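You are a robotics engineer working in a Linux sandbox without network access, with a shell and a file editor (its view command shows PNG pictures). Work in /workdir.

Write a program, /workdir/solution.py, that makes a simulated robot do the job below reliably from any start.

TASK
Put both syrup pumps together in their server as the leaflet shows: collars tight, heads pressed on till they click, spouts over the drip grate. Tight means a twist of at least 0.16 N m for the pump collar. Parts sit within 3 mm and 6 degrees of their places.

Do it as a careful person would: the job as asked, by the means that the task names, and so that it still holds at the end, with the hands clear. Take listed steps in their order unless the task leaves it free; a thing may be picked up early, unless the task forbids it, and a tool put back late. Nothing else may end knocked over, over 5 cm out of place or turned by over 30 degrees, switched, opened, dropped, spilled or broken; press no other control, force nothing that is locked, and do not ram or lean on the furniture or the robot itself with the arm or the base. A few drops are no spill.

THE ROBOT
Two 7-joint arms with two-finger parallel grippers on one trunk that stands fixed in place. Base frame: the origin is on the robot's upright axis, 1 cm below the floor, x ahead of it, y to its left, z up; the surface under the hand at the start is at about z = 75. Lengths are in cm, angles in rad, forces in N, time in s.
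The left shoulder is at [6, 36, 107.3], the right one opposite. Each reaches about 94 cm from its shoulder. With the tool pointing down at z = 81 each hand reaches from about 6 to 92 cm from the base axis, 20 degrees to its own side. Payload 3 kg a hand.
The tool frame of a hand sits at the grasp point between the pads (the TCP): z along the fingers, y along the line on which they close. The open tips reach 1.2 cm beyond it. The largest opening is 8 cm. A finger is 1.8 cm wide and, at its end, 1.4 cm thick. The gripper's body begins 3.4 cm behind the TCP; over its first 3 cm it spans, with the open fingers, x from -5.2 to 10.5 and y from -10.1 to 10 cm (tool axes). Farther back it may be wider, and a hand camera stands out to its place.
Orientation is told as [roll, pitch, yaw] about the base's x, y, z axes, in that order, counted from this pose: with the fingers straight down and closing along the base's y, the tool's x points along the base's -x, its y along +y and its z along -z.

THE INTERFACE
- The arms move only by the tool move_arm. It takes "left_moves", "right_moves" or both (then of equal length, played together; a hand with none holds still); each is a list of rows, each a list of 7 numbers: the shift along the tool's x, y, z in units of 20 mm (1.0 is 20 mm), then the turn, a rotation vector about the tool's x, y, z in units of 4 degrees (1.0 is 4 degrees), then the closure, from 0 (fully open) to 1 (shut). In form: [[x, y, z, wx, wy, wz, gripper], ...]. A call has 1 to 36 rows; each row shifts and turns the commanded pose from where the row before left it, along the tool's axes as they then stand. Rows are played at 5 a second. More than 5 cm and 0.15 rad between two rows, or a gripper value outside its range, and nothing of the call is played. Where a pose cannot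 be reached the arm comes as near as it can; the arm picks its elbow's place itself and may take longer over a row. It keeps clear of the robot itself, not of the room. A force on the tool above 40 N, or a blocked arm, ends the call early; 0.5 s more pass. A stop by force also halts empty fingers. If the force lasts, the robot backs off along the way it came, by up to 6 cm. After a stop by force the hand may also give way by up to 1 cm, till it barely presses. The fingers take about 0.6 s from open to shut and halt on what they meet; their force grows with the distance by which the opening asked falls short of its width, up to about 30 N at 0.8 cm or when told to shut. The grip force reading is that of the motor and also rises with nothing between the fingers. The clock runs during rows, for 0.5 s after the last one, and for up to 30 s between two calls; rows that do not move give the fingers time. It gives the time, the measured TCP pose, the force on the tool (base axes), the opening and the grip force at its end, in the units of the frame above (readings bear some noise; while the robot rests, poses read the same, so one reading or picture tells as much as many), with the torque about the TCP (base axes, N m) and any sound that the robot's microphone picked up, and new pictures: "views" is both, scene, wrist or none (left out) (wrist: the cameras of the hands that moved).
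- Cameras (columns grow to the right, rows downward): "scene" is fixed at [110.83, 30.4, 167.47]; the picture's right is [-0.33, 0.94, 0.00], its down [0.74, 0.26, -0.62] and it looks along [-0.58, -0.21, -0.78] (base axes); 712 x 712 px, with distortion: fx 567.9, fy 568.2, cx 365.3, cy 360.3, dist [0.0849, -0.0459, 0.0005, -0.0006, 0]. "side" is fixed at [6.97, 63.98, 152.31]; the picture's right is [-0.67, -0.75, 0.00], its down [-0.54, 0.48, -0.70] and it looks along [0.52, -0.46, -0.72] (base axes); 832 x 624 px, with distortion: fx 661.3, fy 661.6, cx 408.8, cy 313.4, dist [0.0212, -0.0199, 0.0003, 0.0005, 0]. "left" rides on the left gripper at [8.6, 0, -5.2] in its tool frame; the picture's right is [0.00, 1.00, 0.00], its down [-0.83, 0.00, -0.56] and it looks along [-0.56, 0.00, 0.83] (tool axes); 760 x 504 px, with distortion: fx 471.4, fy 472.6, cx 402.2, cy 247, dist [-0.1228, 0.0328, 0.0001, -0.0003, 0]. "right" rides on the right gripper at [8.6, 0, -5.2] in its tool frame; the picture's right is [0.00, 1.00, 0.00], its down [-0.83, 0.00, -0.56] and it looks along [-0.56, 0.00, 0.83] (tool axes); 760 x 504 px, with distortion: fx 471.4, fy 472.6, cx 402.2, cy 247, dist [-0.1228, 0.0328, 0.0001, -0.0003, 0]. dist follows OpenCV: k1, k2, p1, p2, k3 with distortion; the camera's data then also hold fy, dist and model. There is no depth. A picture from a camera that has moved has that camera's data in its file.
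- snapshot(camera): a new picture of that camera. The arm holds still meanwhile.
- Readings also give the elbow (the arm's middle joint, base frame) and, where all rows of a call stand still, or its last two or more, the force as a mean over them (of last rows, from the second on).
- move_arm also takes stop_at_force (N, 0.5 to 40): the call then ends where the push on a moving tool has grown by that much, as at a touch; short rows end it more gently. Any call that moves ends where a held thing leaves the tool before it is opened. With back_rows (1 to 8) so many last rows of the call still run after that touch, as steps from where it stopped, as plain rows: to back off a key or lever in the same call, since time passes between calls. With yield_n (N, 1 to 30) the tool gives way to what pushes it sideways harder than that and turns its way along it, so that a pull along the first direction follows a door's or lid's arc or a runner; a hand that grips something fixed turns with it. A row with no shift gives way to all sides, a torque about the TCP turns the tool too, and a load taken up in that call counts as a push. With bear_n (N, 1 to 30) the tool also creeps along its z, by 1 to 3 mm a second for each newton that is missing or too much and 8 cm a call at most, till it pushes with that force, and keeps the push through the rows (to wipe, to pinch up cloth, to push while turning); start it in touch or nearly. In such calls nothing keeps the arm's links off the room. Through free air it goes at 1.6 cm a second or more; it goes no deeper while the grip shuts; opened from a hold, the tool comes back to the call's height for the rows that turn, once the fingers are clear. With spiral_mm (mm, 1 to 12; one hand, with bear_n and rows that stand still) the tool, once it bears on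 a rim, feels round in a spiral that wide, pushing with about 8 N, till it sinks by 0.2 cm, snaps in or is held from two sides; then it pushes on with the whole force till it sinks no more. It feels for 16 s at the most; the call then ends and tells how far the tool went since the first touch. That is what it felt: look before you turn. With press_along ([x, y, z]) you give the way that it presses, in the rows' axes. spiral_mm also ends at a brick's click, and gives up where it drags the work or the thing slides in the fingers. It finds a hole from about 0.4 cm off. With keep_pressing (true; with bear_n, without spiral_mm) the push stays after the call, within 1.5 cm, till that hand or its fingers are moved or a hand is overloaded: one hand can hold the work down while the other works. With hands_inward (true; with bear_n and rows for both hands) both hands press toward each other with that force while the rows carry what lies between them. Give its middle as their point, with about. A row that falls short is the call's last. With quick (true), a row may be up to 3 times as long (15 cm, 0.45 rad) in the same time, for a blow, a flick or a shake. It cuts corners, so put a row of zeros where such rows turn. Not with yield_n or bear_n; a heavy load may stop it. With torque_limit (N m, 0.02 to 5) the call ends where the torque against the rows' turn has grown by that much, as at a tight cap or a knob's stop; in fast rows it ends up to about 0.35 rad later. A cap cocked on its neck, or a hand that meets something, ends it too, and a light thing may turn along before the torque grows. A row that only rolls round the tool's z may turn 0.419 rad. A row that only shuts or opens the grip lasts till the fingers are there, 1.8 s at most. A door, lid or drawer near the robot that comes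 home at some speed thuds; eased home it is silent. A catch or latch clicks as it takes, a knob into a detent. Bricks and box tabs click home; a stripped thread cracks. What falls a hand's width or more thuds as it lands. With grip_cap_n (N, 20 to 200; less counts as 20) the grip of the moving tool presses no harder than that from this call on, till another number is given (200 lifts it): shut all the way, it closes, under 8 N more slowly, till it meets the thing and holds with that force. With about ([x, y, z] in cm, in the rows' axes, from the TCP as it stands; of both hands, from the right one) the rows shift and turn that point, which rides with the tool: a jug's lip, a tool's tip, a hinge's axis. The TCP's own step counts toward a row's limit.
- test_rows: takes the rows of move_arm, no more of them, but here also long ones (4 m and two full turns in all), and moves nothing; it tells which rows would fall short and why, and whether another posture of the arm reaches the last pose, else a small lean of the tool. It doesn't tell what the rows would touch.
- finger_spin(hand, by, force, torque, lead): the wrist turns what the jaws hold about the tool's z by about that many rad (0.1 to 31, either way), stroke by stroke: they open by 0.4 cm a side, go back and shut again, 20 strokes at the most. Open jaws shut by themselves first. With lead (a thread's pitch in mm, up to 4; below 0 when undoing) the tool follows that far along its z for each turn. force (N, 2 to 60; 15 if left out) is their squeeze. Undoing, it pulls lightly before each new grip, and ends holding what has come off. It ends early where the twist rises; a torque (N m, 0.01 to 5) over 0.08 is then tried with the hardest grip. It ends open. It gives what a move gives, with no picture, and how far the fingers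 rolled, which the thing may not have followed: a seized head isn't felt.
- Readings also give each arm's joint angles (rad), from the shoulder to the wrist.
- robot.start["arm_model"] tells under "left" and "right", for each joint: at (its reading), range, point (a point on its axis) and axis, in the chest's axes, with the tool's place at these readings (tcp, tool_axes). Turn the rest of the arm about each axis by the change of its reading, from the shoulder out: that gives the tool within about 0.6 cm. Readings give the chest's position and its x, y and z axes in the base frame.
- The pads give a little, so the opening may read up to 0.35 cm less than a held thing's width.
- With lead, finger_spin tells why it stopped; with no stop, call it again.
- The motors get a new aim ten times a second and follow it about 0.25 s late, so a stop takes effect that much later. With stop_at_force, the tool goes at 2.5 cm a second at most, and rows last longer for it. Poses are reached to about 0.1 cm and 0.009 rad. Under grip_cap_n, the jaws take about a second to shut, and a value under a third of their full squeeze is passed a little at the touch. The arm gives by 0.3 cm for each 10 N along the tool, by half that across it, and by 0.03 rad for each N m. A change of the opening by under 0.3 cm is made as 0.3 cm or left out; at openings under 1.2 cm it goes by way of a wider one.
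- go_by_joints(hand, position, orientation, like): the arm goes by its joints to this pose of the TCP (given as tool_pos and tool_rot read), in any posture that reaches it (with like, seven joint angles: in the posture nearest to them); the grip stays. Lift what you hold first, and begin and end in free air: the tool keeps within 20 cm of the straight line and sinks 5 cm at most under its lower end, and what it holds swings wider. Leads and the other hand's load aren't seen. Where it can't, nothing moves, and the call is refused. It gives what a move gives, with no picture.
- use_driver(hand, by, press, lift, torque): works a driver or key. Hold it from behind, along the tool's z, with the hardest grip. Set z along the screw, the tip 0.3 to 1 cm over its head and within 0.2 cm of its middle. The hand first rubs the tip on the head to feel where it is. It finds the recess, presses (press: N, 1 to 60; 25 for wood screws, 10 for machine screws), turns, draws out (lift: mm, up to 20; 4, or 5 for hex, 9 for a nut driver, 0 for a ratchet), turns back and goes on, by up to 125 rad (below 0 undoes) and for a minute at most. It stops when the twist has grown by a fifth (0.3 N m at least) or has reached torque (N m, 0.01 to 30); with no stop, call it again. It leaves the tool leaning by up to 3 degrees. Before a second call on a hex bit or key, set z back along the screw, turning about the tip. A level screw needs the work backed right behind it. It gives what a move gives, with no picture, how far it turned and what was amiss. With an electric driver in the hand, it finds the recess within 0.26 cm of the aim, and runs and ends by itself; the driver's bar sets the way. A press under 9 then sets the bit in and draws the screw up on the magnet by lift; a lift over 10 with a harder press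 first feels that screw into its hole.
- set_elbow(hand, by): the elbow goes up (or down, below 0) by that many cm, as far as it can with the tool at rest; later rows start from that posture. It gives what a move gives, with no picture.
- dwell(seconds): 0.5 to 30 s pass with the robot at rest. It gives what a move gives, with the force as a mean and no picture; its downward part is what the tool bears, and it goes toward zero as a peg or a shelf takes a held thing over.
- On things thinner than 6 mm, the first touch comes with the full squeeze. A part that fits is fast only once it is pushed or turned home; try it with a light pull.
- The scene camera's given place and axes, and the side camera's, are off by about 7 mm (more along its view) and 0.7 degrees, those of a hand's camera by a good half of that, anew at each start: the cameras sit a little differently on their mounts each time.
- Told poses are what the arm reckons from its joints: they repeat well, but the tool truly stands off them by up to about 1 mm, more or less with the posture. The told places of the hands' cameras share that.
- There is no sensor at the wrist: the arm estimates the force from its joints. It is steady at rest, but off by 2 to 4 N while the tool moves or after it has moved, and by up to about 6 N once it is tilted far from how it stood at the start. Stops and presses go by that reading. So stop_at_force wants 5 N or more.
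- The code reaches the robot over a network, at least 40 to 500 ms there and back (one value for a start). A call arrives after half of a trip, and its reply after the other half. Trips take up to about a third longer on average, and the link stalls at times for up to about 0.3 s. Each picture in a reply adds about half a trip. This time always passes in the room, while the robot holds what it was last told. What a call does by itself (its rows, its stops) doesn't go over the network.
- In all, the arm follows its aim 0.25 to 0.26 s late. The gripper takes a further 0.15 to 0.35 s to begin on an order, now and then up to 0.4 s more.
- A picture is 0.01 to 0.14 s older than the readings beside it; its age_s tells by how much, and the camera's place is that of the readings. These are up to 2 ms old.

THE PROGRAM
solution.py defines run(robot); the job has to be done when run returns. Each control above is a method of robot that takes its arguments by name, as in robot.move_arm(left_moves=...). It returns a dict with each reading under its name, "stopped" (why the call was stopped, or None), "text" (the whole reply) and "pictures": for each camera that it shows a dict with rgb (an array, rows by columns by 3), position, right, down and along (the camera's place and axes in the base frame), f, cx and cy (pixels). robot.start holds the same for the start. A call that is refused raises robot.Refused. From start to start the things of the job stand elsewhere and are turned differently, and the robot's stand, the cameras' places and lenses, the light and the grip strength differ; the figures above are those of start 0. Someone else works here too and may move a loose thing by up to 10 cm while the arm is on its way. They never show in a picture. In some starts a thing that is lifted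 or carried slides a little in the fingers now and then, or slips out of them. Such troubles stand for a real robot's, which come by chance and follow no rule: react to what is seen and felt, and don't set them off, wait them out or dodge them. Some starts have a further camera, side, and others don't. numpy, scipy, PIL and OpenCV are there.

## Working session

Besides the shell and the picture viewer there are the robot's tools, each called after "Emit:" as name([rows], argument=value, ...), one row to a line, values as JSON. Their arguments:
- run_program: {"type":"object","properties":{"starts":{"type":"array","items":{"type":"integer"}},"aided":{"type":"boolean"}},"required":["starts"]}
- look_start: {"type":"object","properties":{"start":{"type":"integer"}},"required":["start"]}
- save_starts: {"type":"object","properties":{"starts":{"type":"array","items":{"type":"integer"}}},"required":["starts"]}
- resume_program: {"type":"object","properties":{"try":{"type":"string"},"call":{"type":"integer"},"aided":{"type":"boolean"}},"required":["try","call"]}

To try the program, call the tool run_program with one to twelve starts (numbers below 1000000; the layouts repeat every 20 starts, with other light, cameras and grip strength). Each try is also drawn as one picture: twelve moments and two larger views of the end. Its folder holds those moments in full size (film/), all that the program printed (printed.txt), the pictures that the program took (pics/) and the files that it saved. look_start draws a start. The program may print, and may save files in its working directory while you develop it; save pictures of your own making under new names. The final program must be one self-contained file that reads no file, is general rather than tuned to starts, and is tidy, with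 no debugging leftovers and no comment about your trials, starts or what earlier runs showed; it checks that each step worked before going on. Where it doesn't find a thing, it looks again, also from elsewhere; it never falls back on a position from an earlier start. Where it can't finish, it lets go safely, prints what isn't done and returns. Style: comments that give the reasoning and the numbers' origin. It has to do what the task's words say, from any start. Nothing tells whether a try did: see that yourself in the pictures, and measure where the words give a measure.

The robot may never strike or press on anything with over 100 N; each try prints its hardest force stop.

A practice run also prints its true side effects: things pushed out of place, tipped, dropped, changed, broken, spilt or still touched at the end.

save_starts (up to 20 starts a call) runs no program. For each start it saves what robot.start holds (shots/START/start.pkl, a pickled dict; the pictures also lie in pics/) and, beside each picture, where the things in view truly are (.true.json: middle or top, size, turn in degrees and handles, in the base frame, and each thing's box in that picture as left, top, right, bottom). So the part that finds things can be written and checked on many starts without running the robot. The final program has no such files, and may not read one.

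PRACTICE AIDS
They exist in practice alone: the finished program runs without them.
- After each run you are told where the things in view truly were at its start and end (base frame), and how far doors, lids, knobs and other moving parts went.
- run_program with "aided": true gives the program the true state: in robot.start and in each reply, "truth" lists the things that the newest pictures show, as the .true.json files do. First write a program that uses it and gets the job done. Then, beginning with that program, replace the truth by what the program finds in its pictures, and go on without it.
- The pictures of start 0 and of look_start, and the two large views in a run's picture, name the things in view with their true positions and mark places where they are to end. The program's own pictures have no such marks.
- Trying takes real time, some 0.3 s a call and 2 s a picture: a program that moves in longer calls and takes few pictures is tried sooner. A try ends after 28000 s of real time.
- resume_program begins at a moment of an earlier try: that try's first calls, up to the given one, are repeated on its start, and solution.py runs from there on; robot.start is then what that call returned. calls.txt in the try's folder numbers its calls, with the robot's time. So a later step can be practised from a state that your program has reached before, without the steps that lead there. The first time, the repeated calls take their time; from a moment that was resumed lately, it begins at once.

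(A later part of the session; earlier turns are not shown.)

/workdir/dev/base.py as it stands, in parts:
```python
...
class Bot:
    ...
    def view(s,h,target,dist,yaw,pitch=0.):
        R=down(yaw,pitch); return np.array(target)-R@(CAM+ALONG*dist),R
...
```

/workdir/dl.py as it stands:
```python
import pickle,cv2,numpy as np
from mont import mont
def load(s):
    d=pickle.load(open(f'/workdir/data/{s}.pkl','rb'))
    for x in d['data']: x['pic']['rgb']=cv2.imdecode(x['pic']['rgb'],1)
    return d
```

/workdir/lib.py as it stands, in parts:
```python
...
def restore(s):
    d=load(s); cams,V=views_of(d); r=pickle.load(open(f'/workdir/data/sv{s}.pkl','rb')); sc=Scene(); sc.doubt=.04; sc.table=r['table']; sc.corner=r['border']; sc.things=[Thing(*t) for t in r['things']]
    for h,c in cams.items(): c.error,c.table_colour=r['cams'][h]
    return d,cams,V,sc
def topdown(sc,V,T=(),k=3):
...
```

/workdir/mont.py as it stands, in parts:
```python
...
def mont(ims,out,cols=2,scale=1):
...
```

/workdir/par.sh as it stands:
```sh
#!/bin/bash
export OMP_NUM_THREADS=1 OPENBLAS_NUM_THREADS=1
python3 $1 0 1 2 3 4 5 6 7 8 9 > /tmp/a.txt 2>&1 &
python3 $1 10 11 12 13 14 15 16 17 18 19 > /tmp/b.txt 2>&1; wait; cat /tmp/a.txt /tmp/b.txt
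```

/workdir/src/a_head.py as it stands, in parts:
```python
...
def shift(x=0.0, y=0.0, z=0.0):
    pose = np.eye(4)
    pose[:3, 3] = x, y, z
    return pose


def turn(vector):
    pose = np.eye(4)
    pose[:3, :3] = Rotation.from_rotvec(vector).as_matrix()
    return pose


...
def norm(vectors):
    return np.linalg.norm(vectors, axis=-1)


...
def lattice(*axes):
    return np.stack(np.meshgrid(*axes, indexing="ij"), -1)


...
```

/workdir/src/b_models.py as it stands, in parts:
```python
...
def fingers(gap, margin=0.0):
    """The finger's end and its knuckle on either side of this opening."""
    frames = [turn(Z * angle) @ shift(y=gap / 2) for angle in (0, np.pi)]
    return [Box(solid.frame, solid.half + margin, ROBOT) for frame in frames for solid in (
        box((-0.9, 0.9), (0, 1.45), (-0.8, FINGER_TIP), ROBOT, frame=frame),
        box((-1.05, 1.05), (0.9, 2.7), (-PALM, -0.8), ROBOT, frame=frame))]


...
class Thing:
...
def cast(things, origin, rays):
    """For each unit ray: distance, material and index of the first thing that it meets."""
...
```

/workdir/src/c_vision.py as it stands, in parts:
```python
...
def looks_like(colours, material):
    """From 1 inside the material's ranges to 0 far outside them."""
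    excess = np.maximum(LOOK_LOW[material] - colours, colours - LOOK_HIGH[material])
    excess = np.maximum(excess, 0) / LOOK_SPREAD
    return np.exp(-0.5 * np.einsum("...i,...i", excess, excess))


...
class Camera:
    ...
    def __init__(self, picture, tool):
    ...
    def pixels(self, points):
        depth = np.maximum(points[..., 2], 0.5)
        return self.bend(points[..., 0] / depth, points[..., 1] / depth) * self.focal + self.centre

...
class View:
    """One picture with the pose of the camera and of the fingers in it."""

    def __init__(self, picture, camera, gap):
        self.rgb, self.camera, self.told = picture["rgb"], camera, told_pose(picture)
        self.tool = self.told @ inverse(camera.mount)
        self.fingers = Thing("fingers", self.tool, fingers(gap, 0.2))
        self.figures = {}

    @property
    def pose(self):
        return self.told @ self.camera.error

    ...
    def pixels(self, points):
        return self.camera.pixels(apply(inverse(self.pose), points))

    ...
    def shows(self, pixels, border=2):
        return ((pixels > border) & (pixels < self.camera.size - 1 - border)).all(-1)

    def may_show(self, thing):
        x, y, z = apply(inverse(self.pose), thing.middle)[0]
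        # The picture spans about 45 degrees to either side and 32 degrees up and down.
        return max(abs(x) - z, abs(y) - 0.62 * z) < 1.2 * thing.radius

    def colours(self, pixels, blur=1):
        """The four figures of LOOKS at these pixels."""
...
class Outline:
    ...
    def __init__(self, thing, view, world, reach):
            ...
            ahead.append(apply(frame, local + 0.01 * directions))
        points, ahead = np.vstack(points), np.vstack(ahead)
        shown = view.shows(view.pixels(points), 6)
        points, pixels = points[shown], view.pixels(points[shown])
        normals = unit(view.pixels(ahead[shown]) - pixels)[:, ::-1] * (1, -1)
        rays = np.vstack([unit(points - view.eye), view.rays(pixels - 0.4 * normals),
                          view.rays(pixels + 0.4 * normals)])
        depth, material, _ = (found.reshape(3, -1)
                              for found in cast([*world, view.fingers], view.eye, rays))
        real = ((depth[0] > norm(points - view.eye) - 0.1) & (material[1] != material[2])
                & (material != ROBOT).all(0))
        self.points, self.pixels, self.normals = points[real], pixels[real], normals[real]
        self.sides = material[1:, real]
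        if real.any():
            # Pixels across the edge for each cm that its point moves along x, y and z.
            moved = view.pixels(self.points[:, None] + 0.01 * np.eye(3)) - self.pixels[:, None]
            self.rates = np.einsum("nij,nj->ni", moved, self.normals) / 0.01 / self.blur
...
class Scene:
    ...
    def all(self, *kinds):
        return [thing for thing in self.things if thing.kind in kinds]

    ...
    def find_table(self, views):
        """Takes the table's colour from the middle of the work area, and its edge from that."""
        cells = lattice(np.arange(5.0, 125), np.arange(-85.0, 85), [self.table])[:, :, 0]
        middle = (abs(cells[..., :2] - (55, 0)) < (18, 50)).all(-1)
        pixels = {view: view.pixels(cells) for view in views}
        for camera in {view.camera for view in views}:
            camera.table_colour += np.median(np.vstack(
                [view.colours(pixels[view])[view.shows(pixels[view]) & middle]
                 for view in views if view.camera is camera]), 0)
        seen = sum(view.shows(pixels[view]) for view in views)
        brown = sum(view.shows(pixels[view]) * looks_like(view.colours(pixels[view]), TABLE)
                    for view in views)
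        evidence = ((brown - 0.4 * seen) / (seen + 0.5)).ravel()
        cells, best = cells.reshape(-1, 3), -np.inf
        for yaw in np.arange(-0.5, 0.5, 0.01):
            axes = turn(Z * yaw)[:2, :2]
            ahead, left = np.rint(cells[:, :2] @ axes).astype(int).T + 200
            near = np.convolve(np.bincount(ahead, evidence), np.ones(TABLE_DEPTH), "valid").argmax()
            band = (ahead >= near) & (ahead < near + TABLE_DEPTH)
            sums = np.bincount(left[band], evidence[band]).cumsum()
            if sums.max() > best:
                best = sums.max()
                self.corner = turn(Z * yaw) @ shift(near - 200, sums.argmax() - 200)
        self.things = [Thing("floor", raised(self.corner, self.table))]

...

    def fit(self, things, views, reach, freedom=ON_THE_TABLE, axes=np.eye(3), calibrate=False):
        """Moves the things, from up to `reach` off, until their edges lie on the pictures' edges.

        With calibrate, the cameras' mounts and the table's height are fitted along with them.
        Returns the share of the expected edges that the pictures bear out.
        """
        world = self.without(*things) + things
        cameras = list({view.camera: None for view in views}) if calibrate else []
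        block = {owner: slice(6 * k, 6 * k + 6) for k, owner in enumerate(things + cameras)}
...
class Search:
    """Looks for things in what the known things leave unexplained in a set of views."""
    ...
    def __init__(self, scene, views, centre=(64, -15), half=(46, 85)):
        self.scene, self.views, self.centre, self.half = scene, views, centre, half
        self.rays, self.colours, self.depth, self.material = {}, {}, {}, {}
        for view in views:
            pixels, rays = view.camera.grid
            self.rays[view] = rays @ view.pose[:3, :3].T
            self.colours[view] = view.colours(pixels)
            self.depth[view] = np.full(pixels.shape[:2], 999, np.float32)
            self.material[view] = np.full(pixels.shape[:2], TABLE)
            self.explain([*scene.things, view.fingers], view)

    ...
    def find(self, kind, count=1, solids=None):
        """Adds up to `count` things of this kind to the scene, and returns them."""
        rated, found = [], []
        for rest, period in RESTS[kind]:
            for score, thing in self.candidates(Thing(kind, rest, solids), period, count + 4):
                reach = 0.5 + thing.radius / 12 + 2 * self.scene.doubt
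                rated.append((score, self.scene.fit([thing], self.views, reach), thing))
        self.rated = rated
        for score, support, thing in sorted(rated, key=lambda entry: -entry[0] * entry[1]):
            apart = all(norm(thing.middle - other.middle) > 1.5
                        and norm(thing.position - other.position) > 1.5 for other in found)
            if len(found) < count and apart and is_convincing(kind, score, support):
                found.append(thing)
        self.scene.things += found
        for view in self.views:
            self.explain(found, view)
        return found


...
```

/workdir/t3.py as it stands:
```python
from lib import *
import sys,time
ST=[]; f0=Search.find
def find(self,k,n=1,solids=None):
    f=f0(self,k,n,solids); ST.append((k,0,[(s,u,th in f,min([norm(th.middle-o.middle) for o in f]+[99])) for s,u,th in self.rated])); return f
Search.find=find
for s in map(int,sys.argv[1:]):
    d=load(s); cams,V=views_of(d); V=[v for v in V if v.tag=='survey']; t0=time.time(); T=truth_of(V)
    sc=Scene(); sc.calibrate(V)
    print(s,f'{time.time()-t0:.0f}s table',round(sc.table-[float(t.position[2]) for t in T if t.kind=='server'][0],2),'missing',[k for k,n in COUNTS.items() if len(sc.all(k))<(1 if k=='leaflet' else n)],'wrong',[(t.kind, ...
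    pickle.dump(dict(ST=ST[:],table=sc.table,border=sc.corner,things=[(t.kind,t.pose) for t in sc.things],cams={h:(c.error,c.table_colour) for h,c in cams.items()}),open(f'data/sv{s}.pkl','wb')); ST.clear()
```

View /workdir/v/layouts.png

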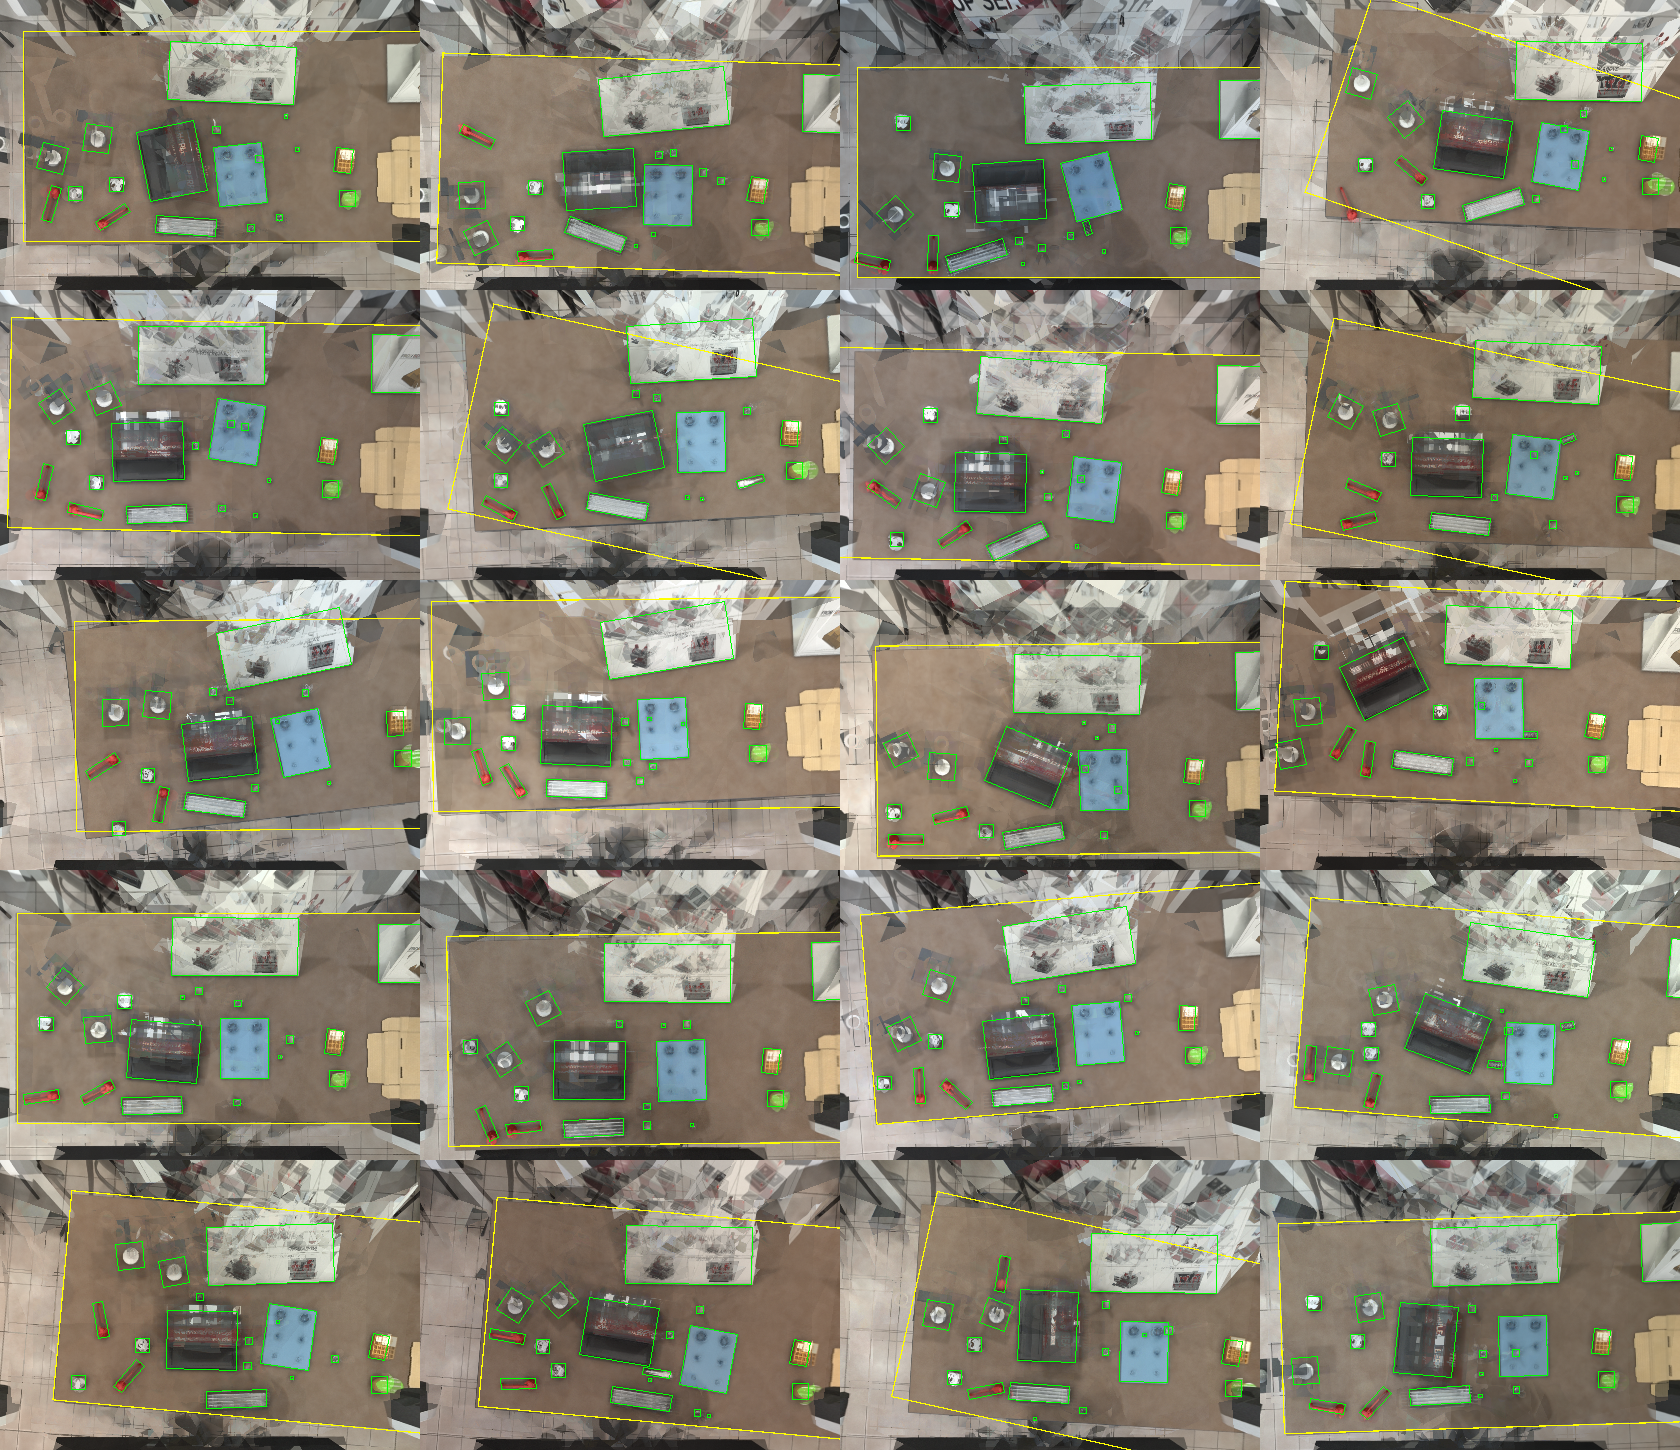

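```bash
cd /workdir && python3 - <<'E'
import re
p='src/c_vision.py'; s=open(p).read()
old=s[s.index('        cells = lattice(np.arange(5.0, 125)'):s.index('        pixels = {view: view.pixels(cells)')]
s=s.replace(old,'''        # Farther out than this the leaflet hides much of the table.
        cells = lattice(np.arange(5.0, 72), np.arange(-60.0, 85), [self.table])[:, :, 0]
        middle = (abs(cells[..., :2] - (55, 0)) < (18, 50)).all(-1)
''')
old=s[s.index('        for yaw in np.arange(-0.5, 0.5, 0.01):'):s.index('        self.things = [Thing("floor"')]
s=s.replace(old,'''        steps = np.arange(-120.0, 120)
        for yaw in np.arange(-0.4, 0.4, 0.01):
            ahead, left = (cells[:, :2] @ turn(Z * yaw)[:2, :2]).T
            inside = np.histogram2d(-ahead, left, steps, weights=evidence)[0].cumsum(0).cumsum(1)
            if inside.max() > best:
                best, (i, j) = inside.max(), np.unravel_index(inside.argmax(), inside.shape)
                self.corner = turn(Z * yaw) @ shift(-steps[i + 1], steps[j + 1])
''')
s=s.replace('        self.rated = rated\n','')
open(p,'w').write(s)
E
cat > t8.py <<'E'
from lib import *
ims=[]
for s in (3,5,7,8,18,6,2,11):
    d,cams,V,sc=restore(s); V=[v for v in V if v.tag=='survey']; th=[t for t in sc.things if t.kind!='floor']; sc.find_table(V); sc.things=th
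    im=topdown(sc,V,k=2); cv2.putText(im,str(s),(5,25),0,.9,(0,255,255),2); ims.append(im)
mont(ims,'v/a.png',4,1)
import glob
fs=sorted(glob.glob('runs/004_start0/p*top.pkl')+glob.glob('runs/004_start0/p*over.pkl')+glob.glob('runs/005_start0/p*collarover.pkl')+glob.glob('runs/008_start0/p*headover.pkl')+glob.glob('runs/008_start0/p*tilt.pkl')+glob.glob('runs/009_start0/p*gratein.pkl')); print([f.split('/')[-1] for f in fs])
mont([pickle.load(open(f,'rb'))['pic']['rgb'][...,::-1] for f in fs],'v/b.png',4,.5)
E
python3 t8.py
```

```text
['p006_left_barrelover.pkl', 'p007_left_barrelover.pkl', 'p009_left_barrelover.pkl', 'p010_left_barrelover.pkl', 'p012_right_ballover.pkl', 'p014_right_balltop.pkl', 'p015_right_ballover.pkl', 'p017_right_balltop.pkl', 'p018_right_springover.pkl', 'p020_right_springtop.pkl', 'p021_right_springover.pkl', 'p023_right_springtop.pkl', 'p024_right_plungerover.pkl', 'p026_right_plungertop.pkl', 'p027_right_plungerover.pkl', 'p029_right_plungertop.pkl', 'p030_left_collarover.pkl', 'p004_left_collarover.pkl', 'p001_left_tilt.pkl', 'p014_left_headover.pkl', 'p007_left_gratein.pkl']
```

View /workdir/v/a.png

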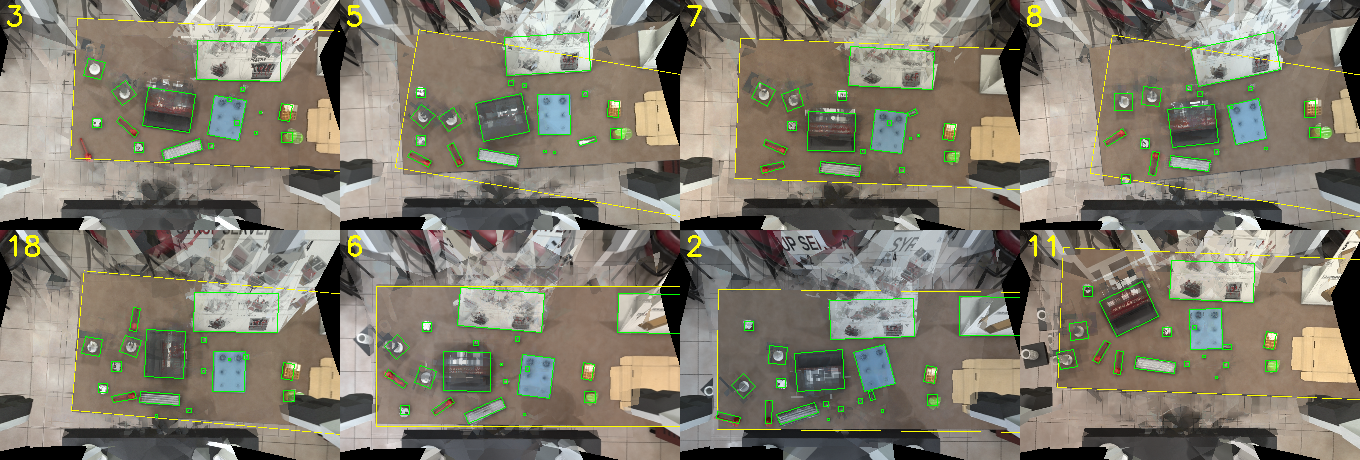

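View /workdir/v/b.png

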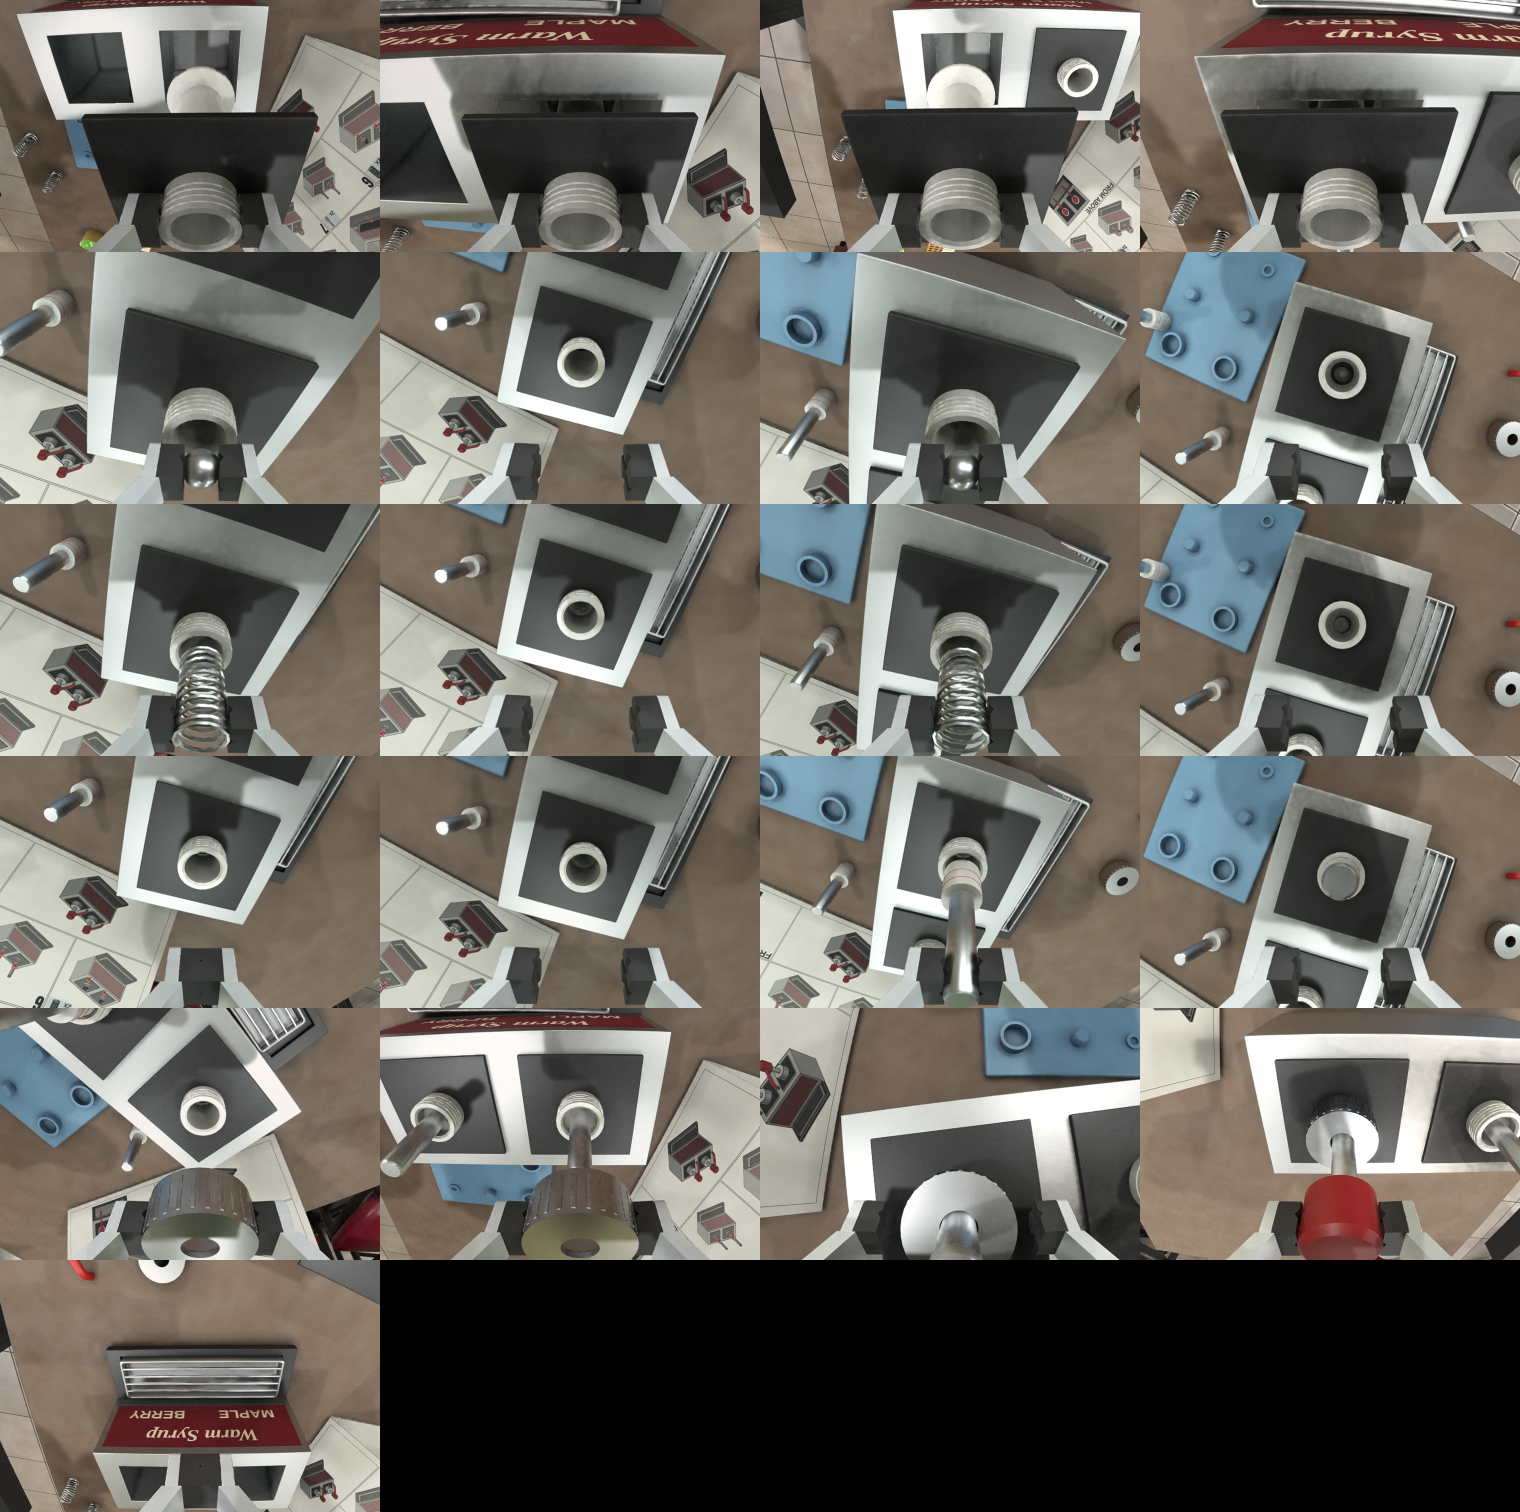

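```bash
cd /workdir && cat > t8.py <<'E'
from lib import *
ims=[]
for s in (5,8):
    d,cams,V,sc=restore(s); V=[v for v in V if v.tag=='survey']
    cells=lattice(np.arange(72,5.,-.5),np.arange(85,-60.,-.5),[sc.table])[:,:,0]; A=[]
    for v in V:
        p=v.pixels(cells); a=v.colours(p); a[~v.shows(p)]=np.nan; A.append(a)
    M=np.nan_to_num(np.nanmedian(A,0))
    for k,r in ((0,1),(1,.2),(3,.03)): ims.append(cv2.applyColorMap(np.clip(128+M[...,k]/r*128,0,255).astype(np.uint8),cv2.COLORMAP_JET))
    ims.append(cv2.applyColorMap((np.nan_to_num(np.nanmean([looks_like(a,TABLE) for a in A],0))*255).astype(np.uint8),cv2.COLORMAP_JET))
mont(ims,'v/a.png',4,1.2)
E
python3 t8.py 2>&1 | grep -v -i warn | head
```

```text
  M=np.nan_to_num(np.nanmedian(A,0))
  ims.append(cv2.applyColorMap((np.nan_to_num(np.nanmean([looks_like(a,TABLE) for a in A],0))*255).astype(np.uint8),cv2.COLORMAP_JET))
```

View /workdir/v/a.png

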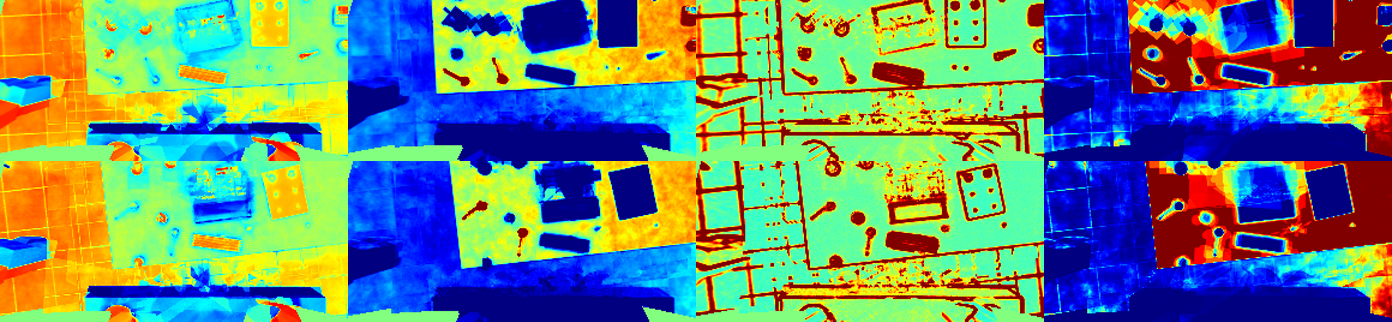

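```bash
cd /workdir && python3 - <<'E'
p='src/c_vision.py'; s=open(p).read()
s=s.replace('''        evidence = ((brown - 0.4 * seen) / (seen + 0.5)).ravel()
''','''        # Far to the right the floor is lit so warmly that it can pass for the table.
        evidence = ((brown - 0.55 * seen) / (seen + 0.5) * (cells[..., 1] > -30)).ravel()
''')
open(p,'w').write(s)
E
cat > t8.py <<'E'
from lib import *
ims=[]
for s in range(20):
    d,cams,V,sc=restore(s); V=[v for v in V if v.tag=='survey']; th=[t for t in sc.things if t.kind!='floor']; sc.find_table(V); sc.things=[]
    im=topdown(sc,V,k=1.5); cv2.putText(im,str(s),(5,25),0,.7,(0,255,255),2); ims.append(im)
mont(ims,'v/a.png',5,1)
E
python3 t8.py; sed -i '/^ST=\[\]/,/^Search.find=find/d; s/ST=ST\[:\],//; s/; ST.clear()//' t3.py; sed -i "s/t.kind!='leaflet' and/t.kind not in('leaflet','floor') and/" t3.py; ./par.sh t3.py | cut -c1-150
```

```text
0 24s table -0.02 missing [] wrong [] [array([ 89., -11.])]
1 26s table -0.06 missing [] wrong [] [array([ 79., -15.]), array([ 79., -82.])]
2 22s table -0.12 missing [] wrong [] [array([ 76., -16.]), array([ 77., -81.])]
3 24s table -0.12 missing [] wrong [] [array([ 89., -40.])]
4 26s table 0.0 missing [] wrong [] [array([91., -1.]), array([ 89., -78.])]
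5 24s table -0.15 missing [] wrong [] [array([ 93., -24.]), array([ 98., -90.])]
6 24s table -0.14 missing [] wrong [] [array([80., -0.]), array([ 78., -80.])]
7 24s table -0.12 missing [] wrong [] [array([ 86., -26.]), array([ 82., -91.])]
8 24s table -0.05 missing [] wrong [] [array([ 90., -28.])]
9 23s table 0.05 missing [] wrong [] [array([ 93., -16.]), array([109., -66.])]
10 28s table -0.07 missing [] wrong [] [array([ 79., -12.]), array([ 80., -86.])]
11 25s table 0.0 missing [] wrong [] [array([ 94., -16.]), array([ 93., -82.])]
12 26s table -0.06 missing [] wrong [] [array([ 88., -12.]), array([ 85., -81.])]
13 25s table -0.12 missing [] wrong [] [array([ 79., -16.]), array([ 80., -85.])]
14 24s table -0.19 missing [] wrong [] [array([ 88., -10.])]
15 24s table -0.01 missing [] wrong [] [array([ 83., -23.]), array([ 79., -91.])]
16 24s table -0.05 missing [] wrong [] [array([ 82., -23.])]
17 24s table -0.03 missing [] wrong [] [array([ 82., -23.]), array([ 91., -88.])]
18 23s table -0.01 missing [] wrong [] [array([ 79., -38.])]
19 24s table -0.04 missing [] wrong [] [array([ 81., -12.]), array([ 83., -82.])]
```

View /workdir/v/a.png

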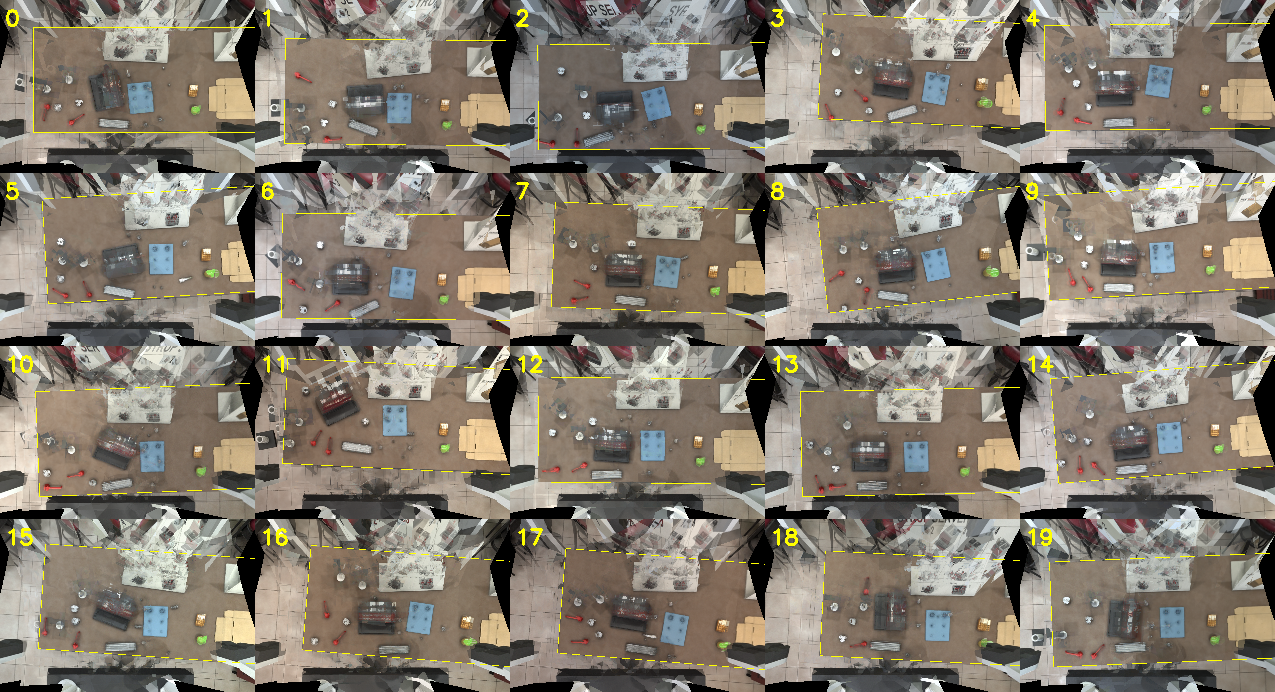

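```bash
cd /workdir && python3 - <<'E'
p='src/c_vision.py'; s=open(p).read()
s=s.replace('''    def fit(self, things, views, reach,''','''    def vanished(self, view):
        """The things in whose place the view shows the bare table or board."""
        pixels, rays = view.camera.grid
        things = [thing for thing in [*self.things, *view.in_hand] if view.may_show(thing)]
        depth, material, owner = cast(things, view.eye, rays @ view.pose[:3, :3].T)
        colours = view.colours(pixels).reshape(-1, 4)
        bare = (np.maximum(looks_like(colours, TABLE), looks_like(colours, BLUE))
                > looks_like(colours, material) + 0.5)
        area = (Search.STRIDE * depth / view.camera.focal[0]) ** 2
        gone = []
        for index, thing in enumerate(things):
            own = (owner == index) & (material != MIRROR)
            # Most of a small thing; of a large one, a strip of 20 square cm.
            if (thing in self.things and thing.kind not in ("floor", "leaflet")
                    and area[own & bare].sum() > min(0.7 * area[own].sum() + 0.15, 20)):
                gone.append(thing)
        return gone

    def fit(self, things, views, reach,''')
s=s.replace('''        self.fingers = Thing("fingers", self.tool, fingers(gap, 0.2))
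''','''        self.in_hand = [Thing("fingers", self.tool, fingers(gap, 0.2))]
        if load:
            self.in_hand.append(Thing(load.kind, self.tool @ load.pose))
''').replace('def __init__(self, picture, camera, gap):','def __init__(self, picture, camera, gap, load=None):')
s=s.replace('One picture with the pose of the camera and of the fingers in it.','One picture with the pose of the camera, and of the fingers and their load in it.')
s=s.replace('[*world, view.fingers]','[*world, *view.in_hand]').replace('[*scene.things, view.fingers]','[*scene.things, *view.in_hand]')
open(p,'w').write(s)
E
cat > t9.py <<'E'
from lib import *
import sys,collections,time
rng=np.random.default_rng(0)
for s in map(int,sys.argv[1:]):
    d,cams,V,sc=restore(s); fa=collections.Counter(); miss=collections.Counter(); t0=time.time()
    for v in V[14:]:
        for t in sc.vanished(v): fa[t.kind]+=1
        k,pos=v.tag; t=min(sc.all(k),key=lambda t:norm(t.position-pos)); P=t.pose; a=rng.uniform(0,7); r=rng.uniform(3,6)
        t.pose=shift(r*np.cos(a),r*np.sin(a))@P
        if t not in sc.vanished(v): miss[k]+=1
        t.pose=P; v.figures.clear()
    print(s,len(V)-14,'false',dict(fa),'miss',dict(miss),round(time.time()-t0))
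E
./par.sh t9.py | cut -c1-200
```

```text
0 28 false {} miss {'barrel': 2, 'plunger': 1} 5
1 30 false {'server': 1, 'plunger': 1} miss {'head': 2, 'barrel': 1, 'ball': 1, 'spring': 2} 5
2 22 false {'server': 1, 'cup': 1} miss {'plunger': 2, 'spring': 1} 4
3 30 false {} miss {'head': 2, 'grate': 1, 'barrel': 1, 'spring': 2} 5
4 30 false {'cup': 1, 'server': 1} miss {'head': 1} 5
5 30 false {} miss {'head': 1, 'grate': 1, 'plunger': 1} 5
6 30 false {'plunger': 1} miss {'barrel': 1, 'plunger': 1, 'spring': 1} 5
7 30 false {'barrel': 4, 'waffle': 1} miss {'head': 1, 'spring': 1, 'ball': 1} 5
8 30 false {'plunger': 1} miss {'head': 1, 'plunger': 1, 'spring': 1} 5
9 30 false {} miss {'spring': 1, 'plunger': 1} 5
10 30 false {'server': 1, 'plunger': 1} miss {'head': 2} 6
11 30 false {} miss {'head': 1, 'grate': 1, 'barrel': 1, 'plunger': 1} 5
12 30 false {'cup': 1, 'plunger': 1} miss {'head': 1, 'plunger': 2, 'ball': 1} 5
13 30 false {} miss {'head': 2, 'spring': 1, 'plunger': 1} 5
14 30 false {'cup': 1} miss {'collar': 1, 'barrel': 1, 'spring': 2} 5
15 30 false {'server': 2, 'plunger': 1} miss {'head': 1, 'plunger': 2} 5
16 30 false {} miss {'head': 2, 'spring': 2, 'plunger': 2} 5
17 30 false {} miss {'head': 1, 'ball': 2, 'plunger': 2, 'spring': 1} 5
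18 30 false {} miss {'head': 1, 'barrel': 1, 'ball': 1, 'spring': 3, 'plunger': 1} 5
19 30 false {} miss {'head': 1, 'ball': 2, 'plunger': 1} 5
```

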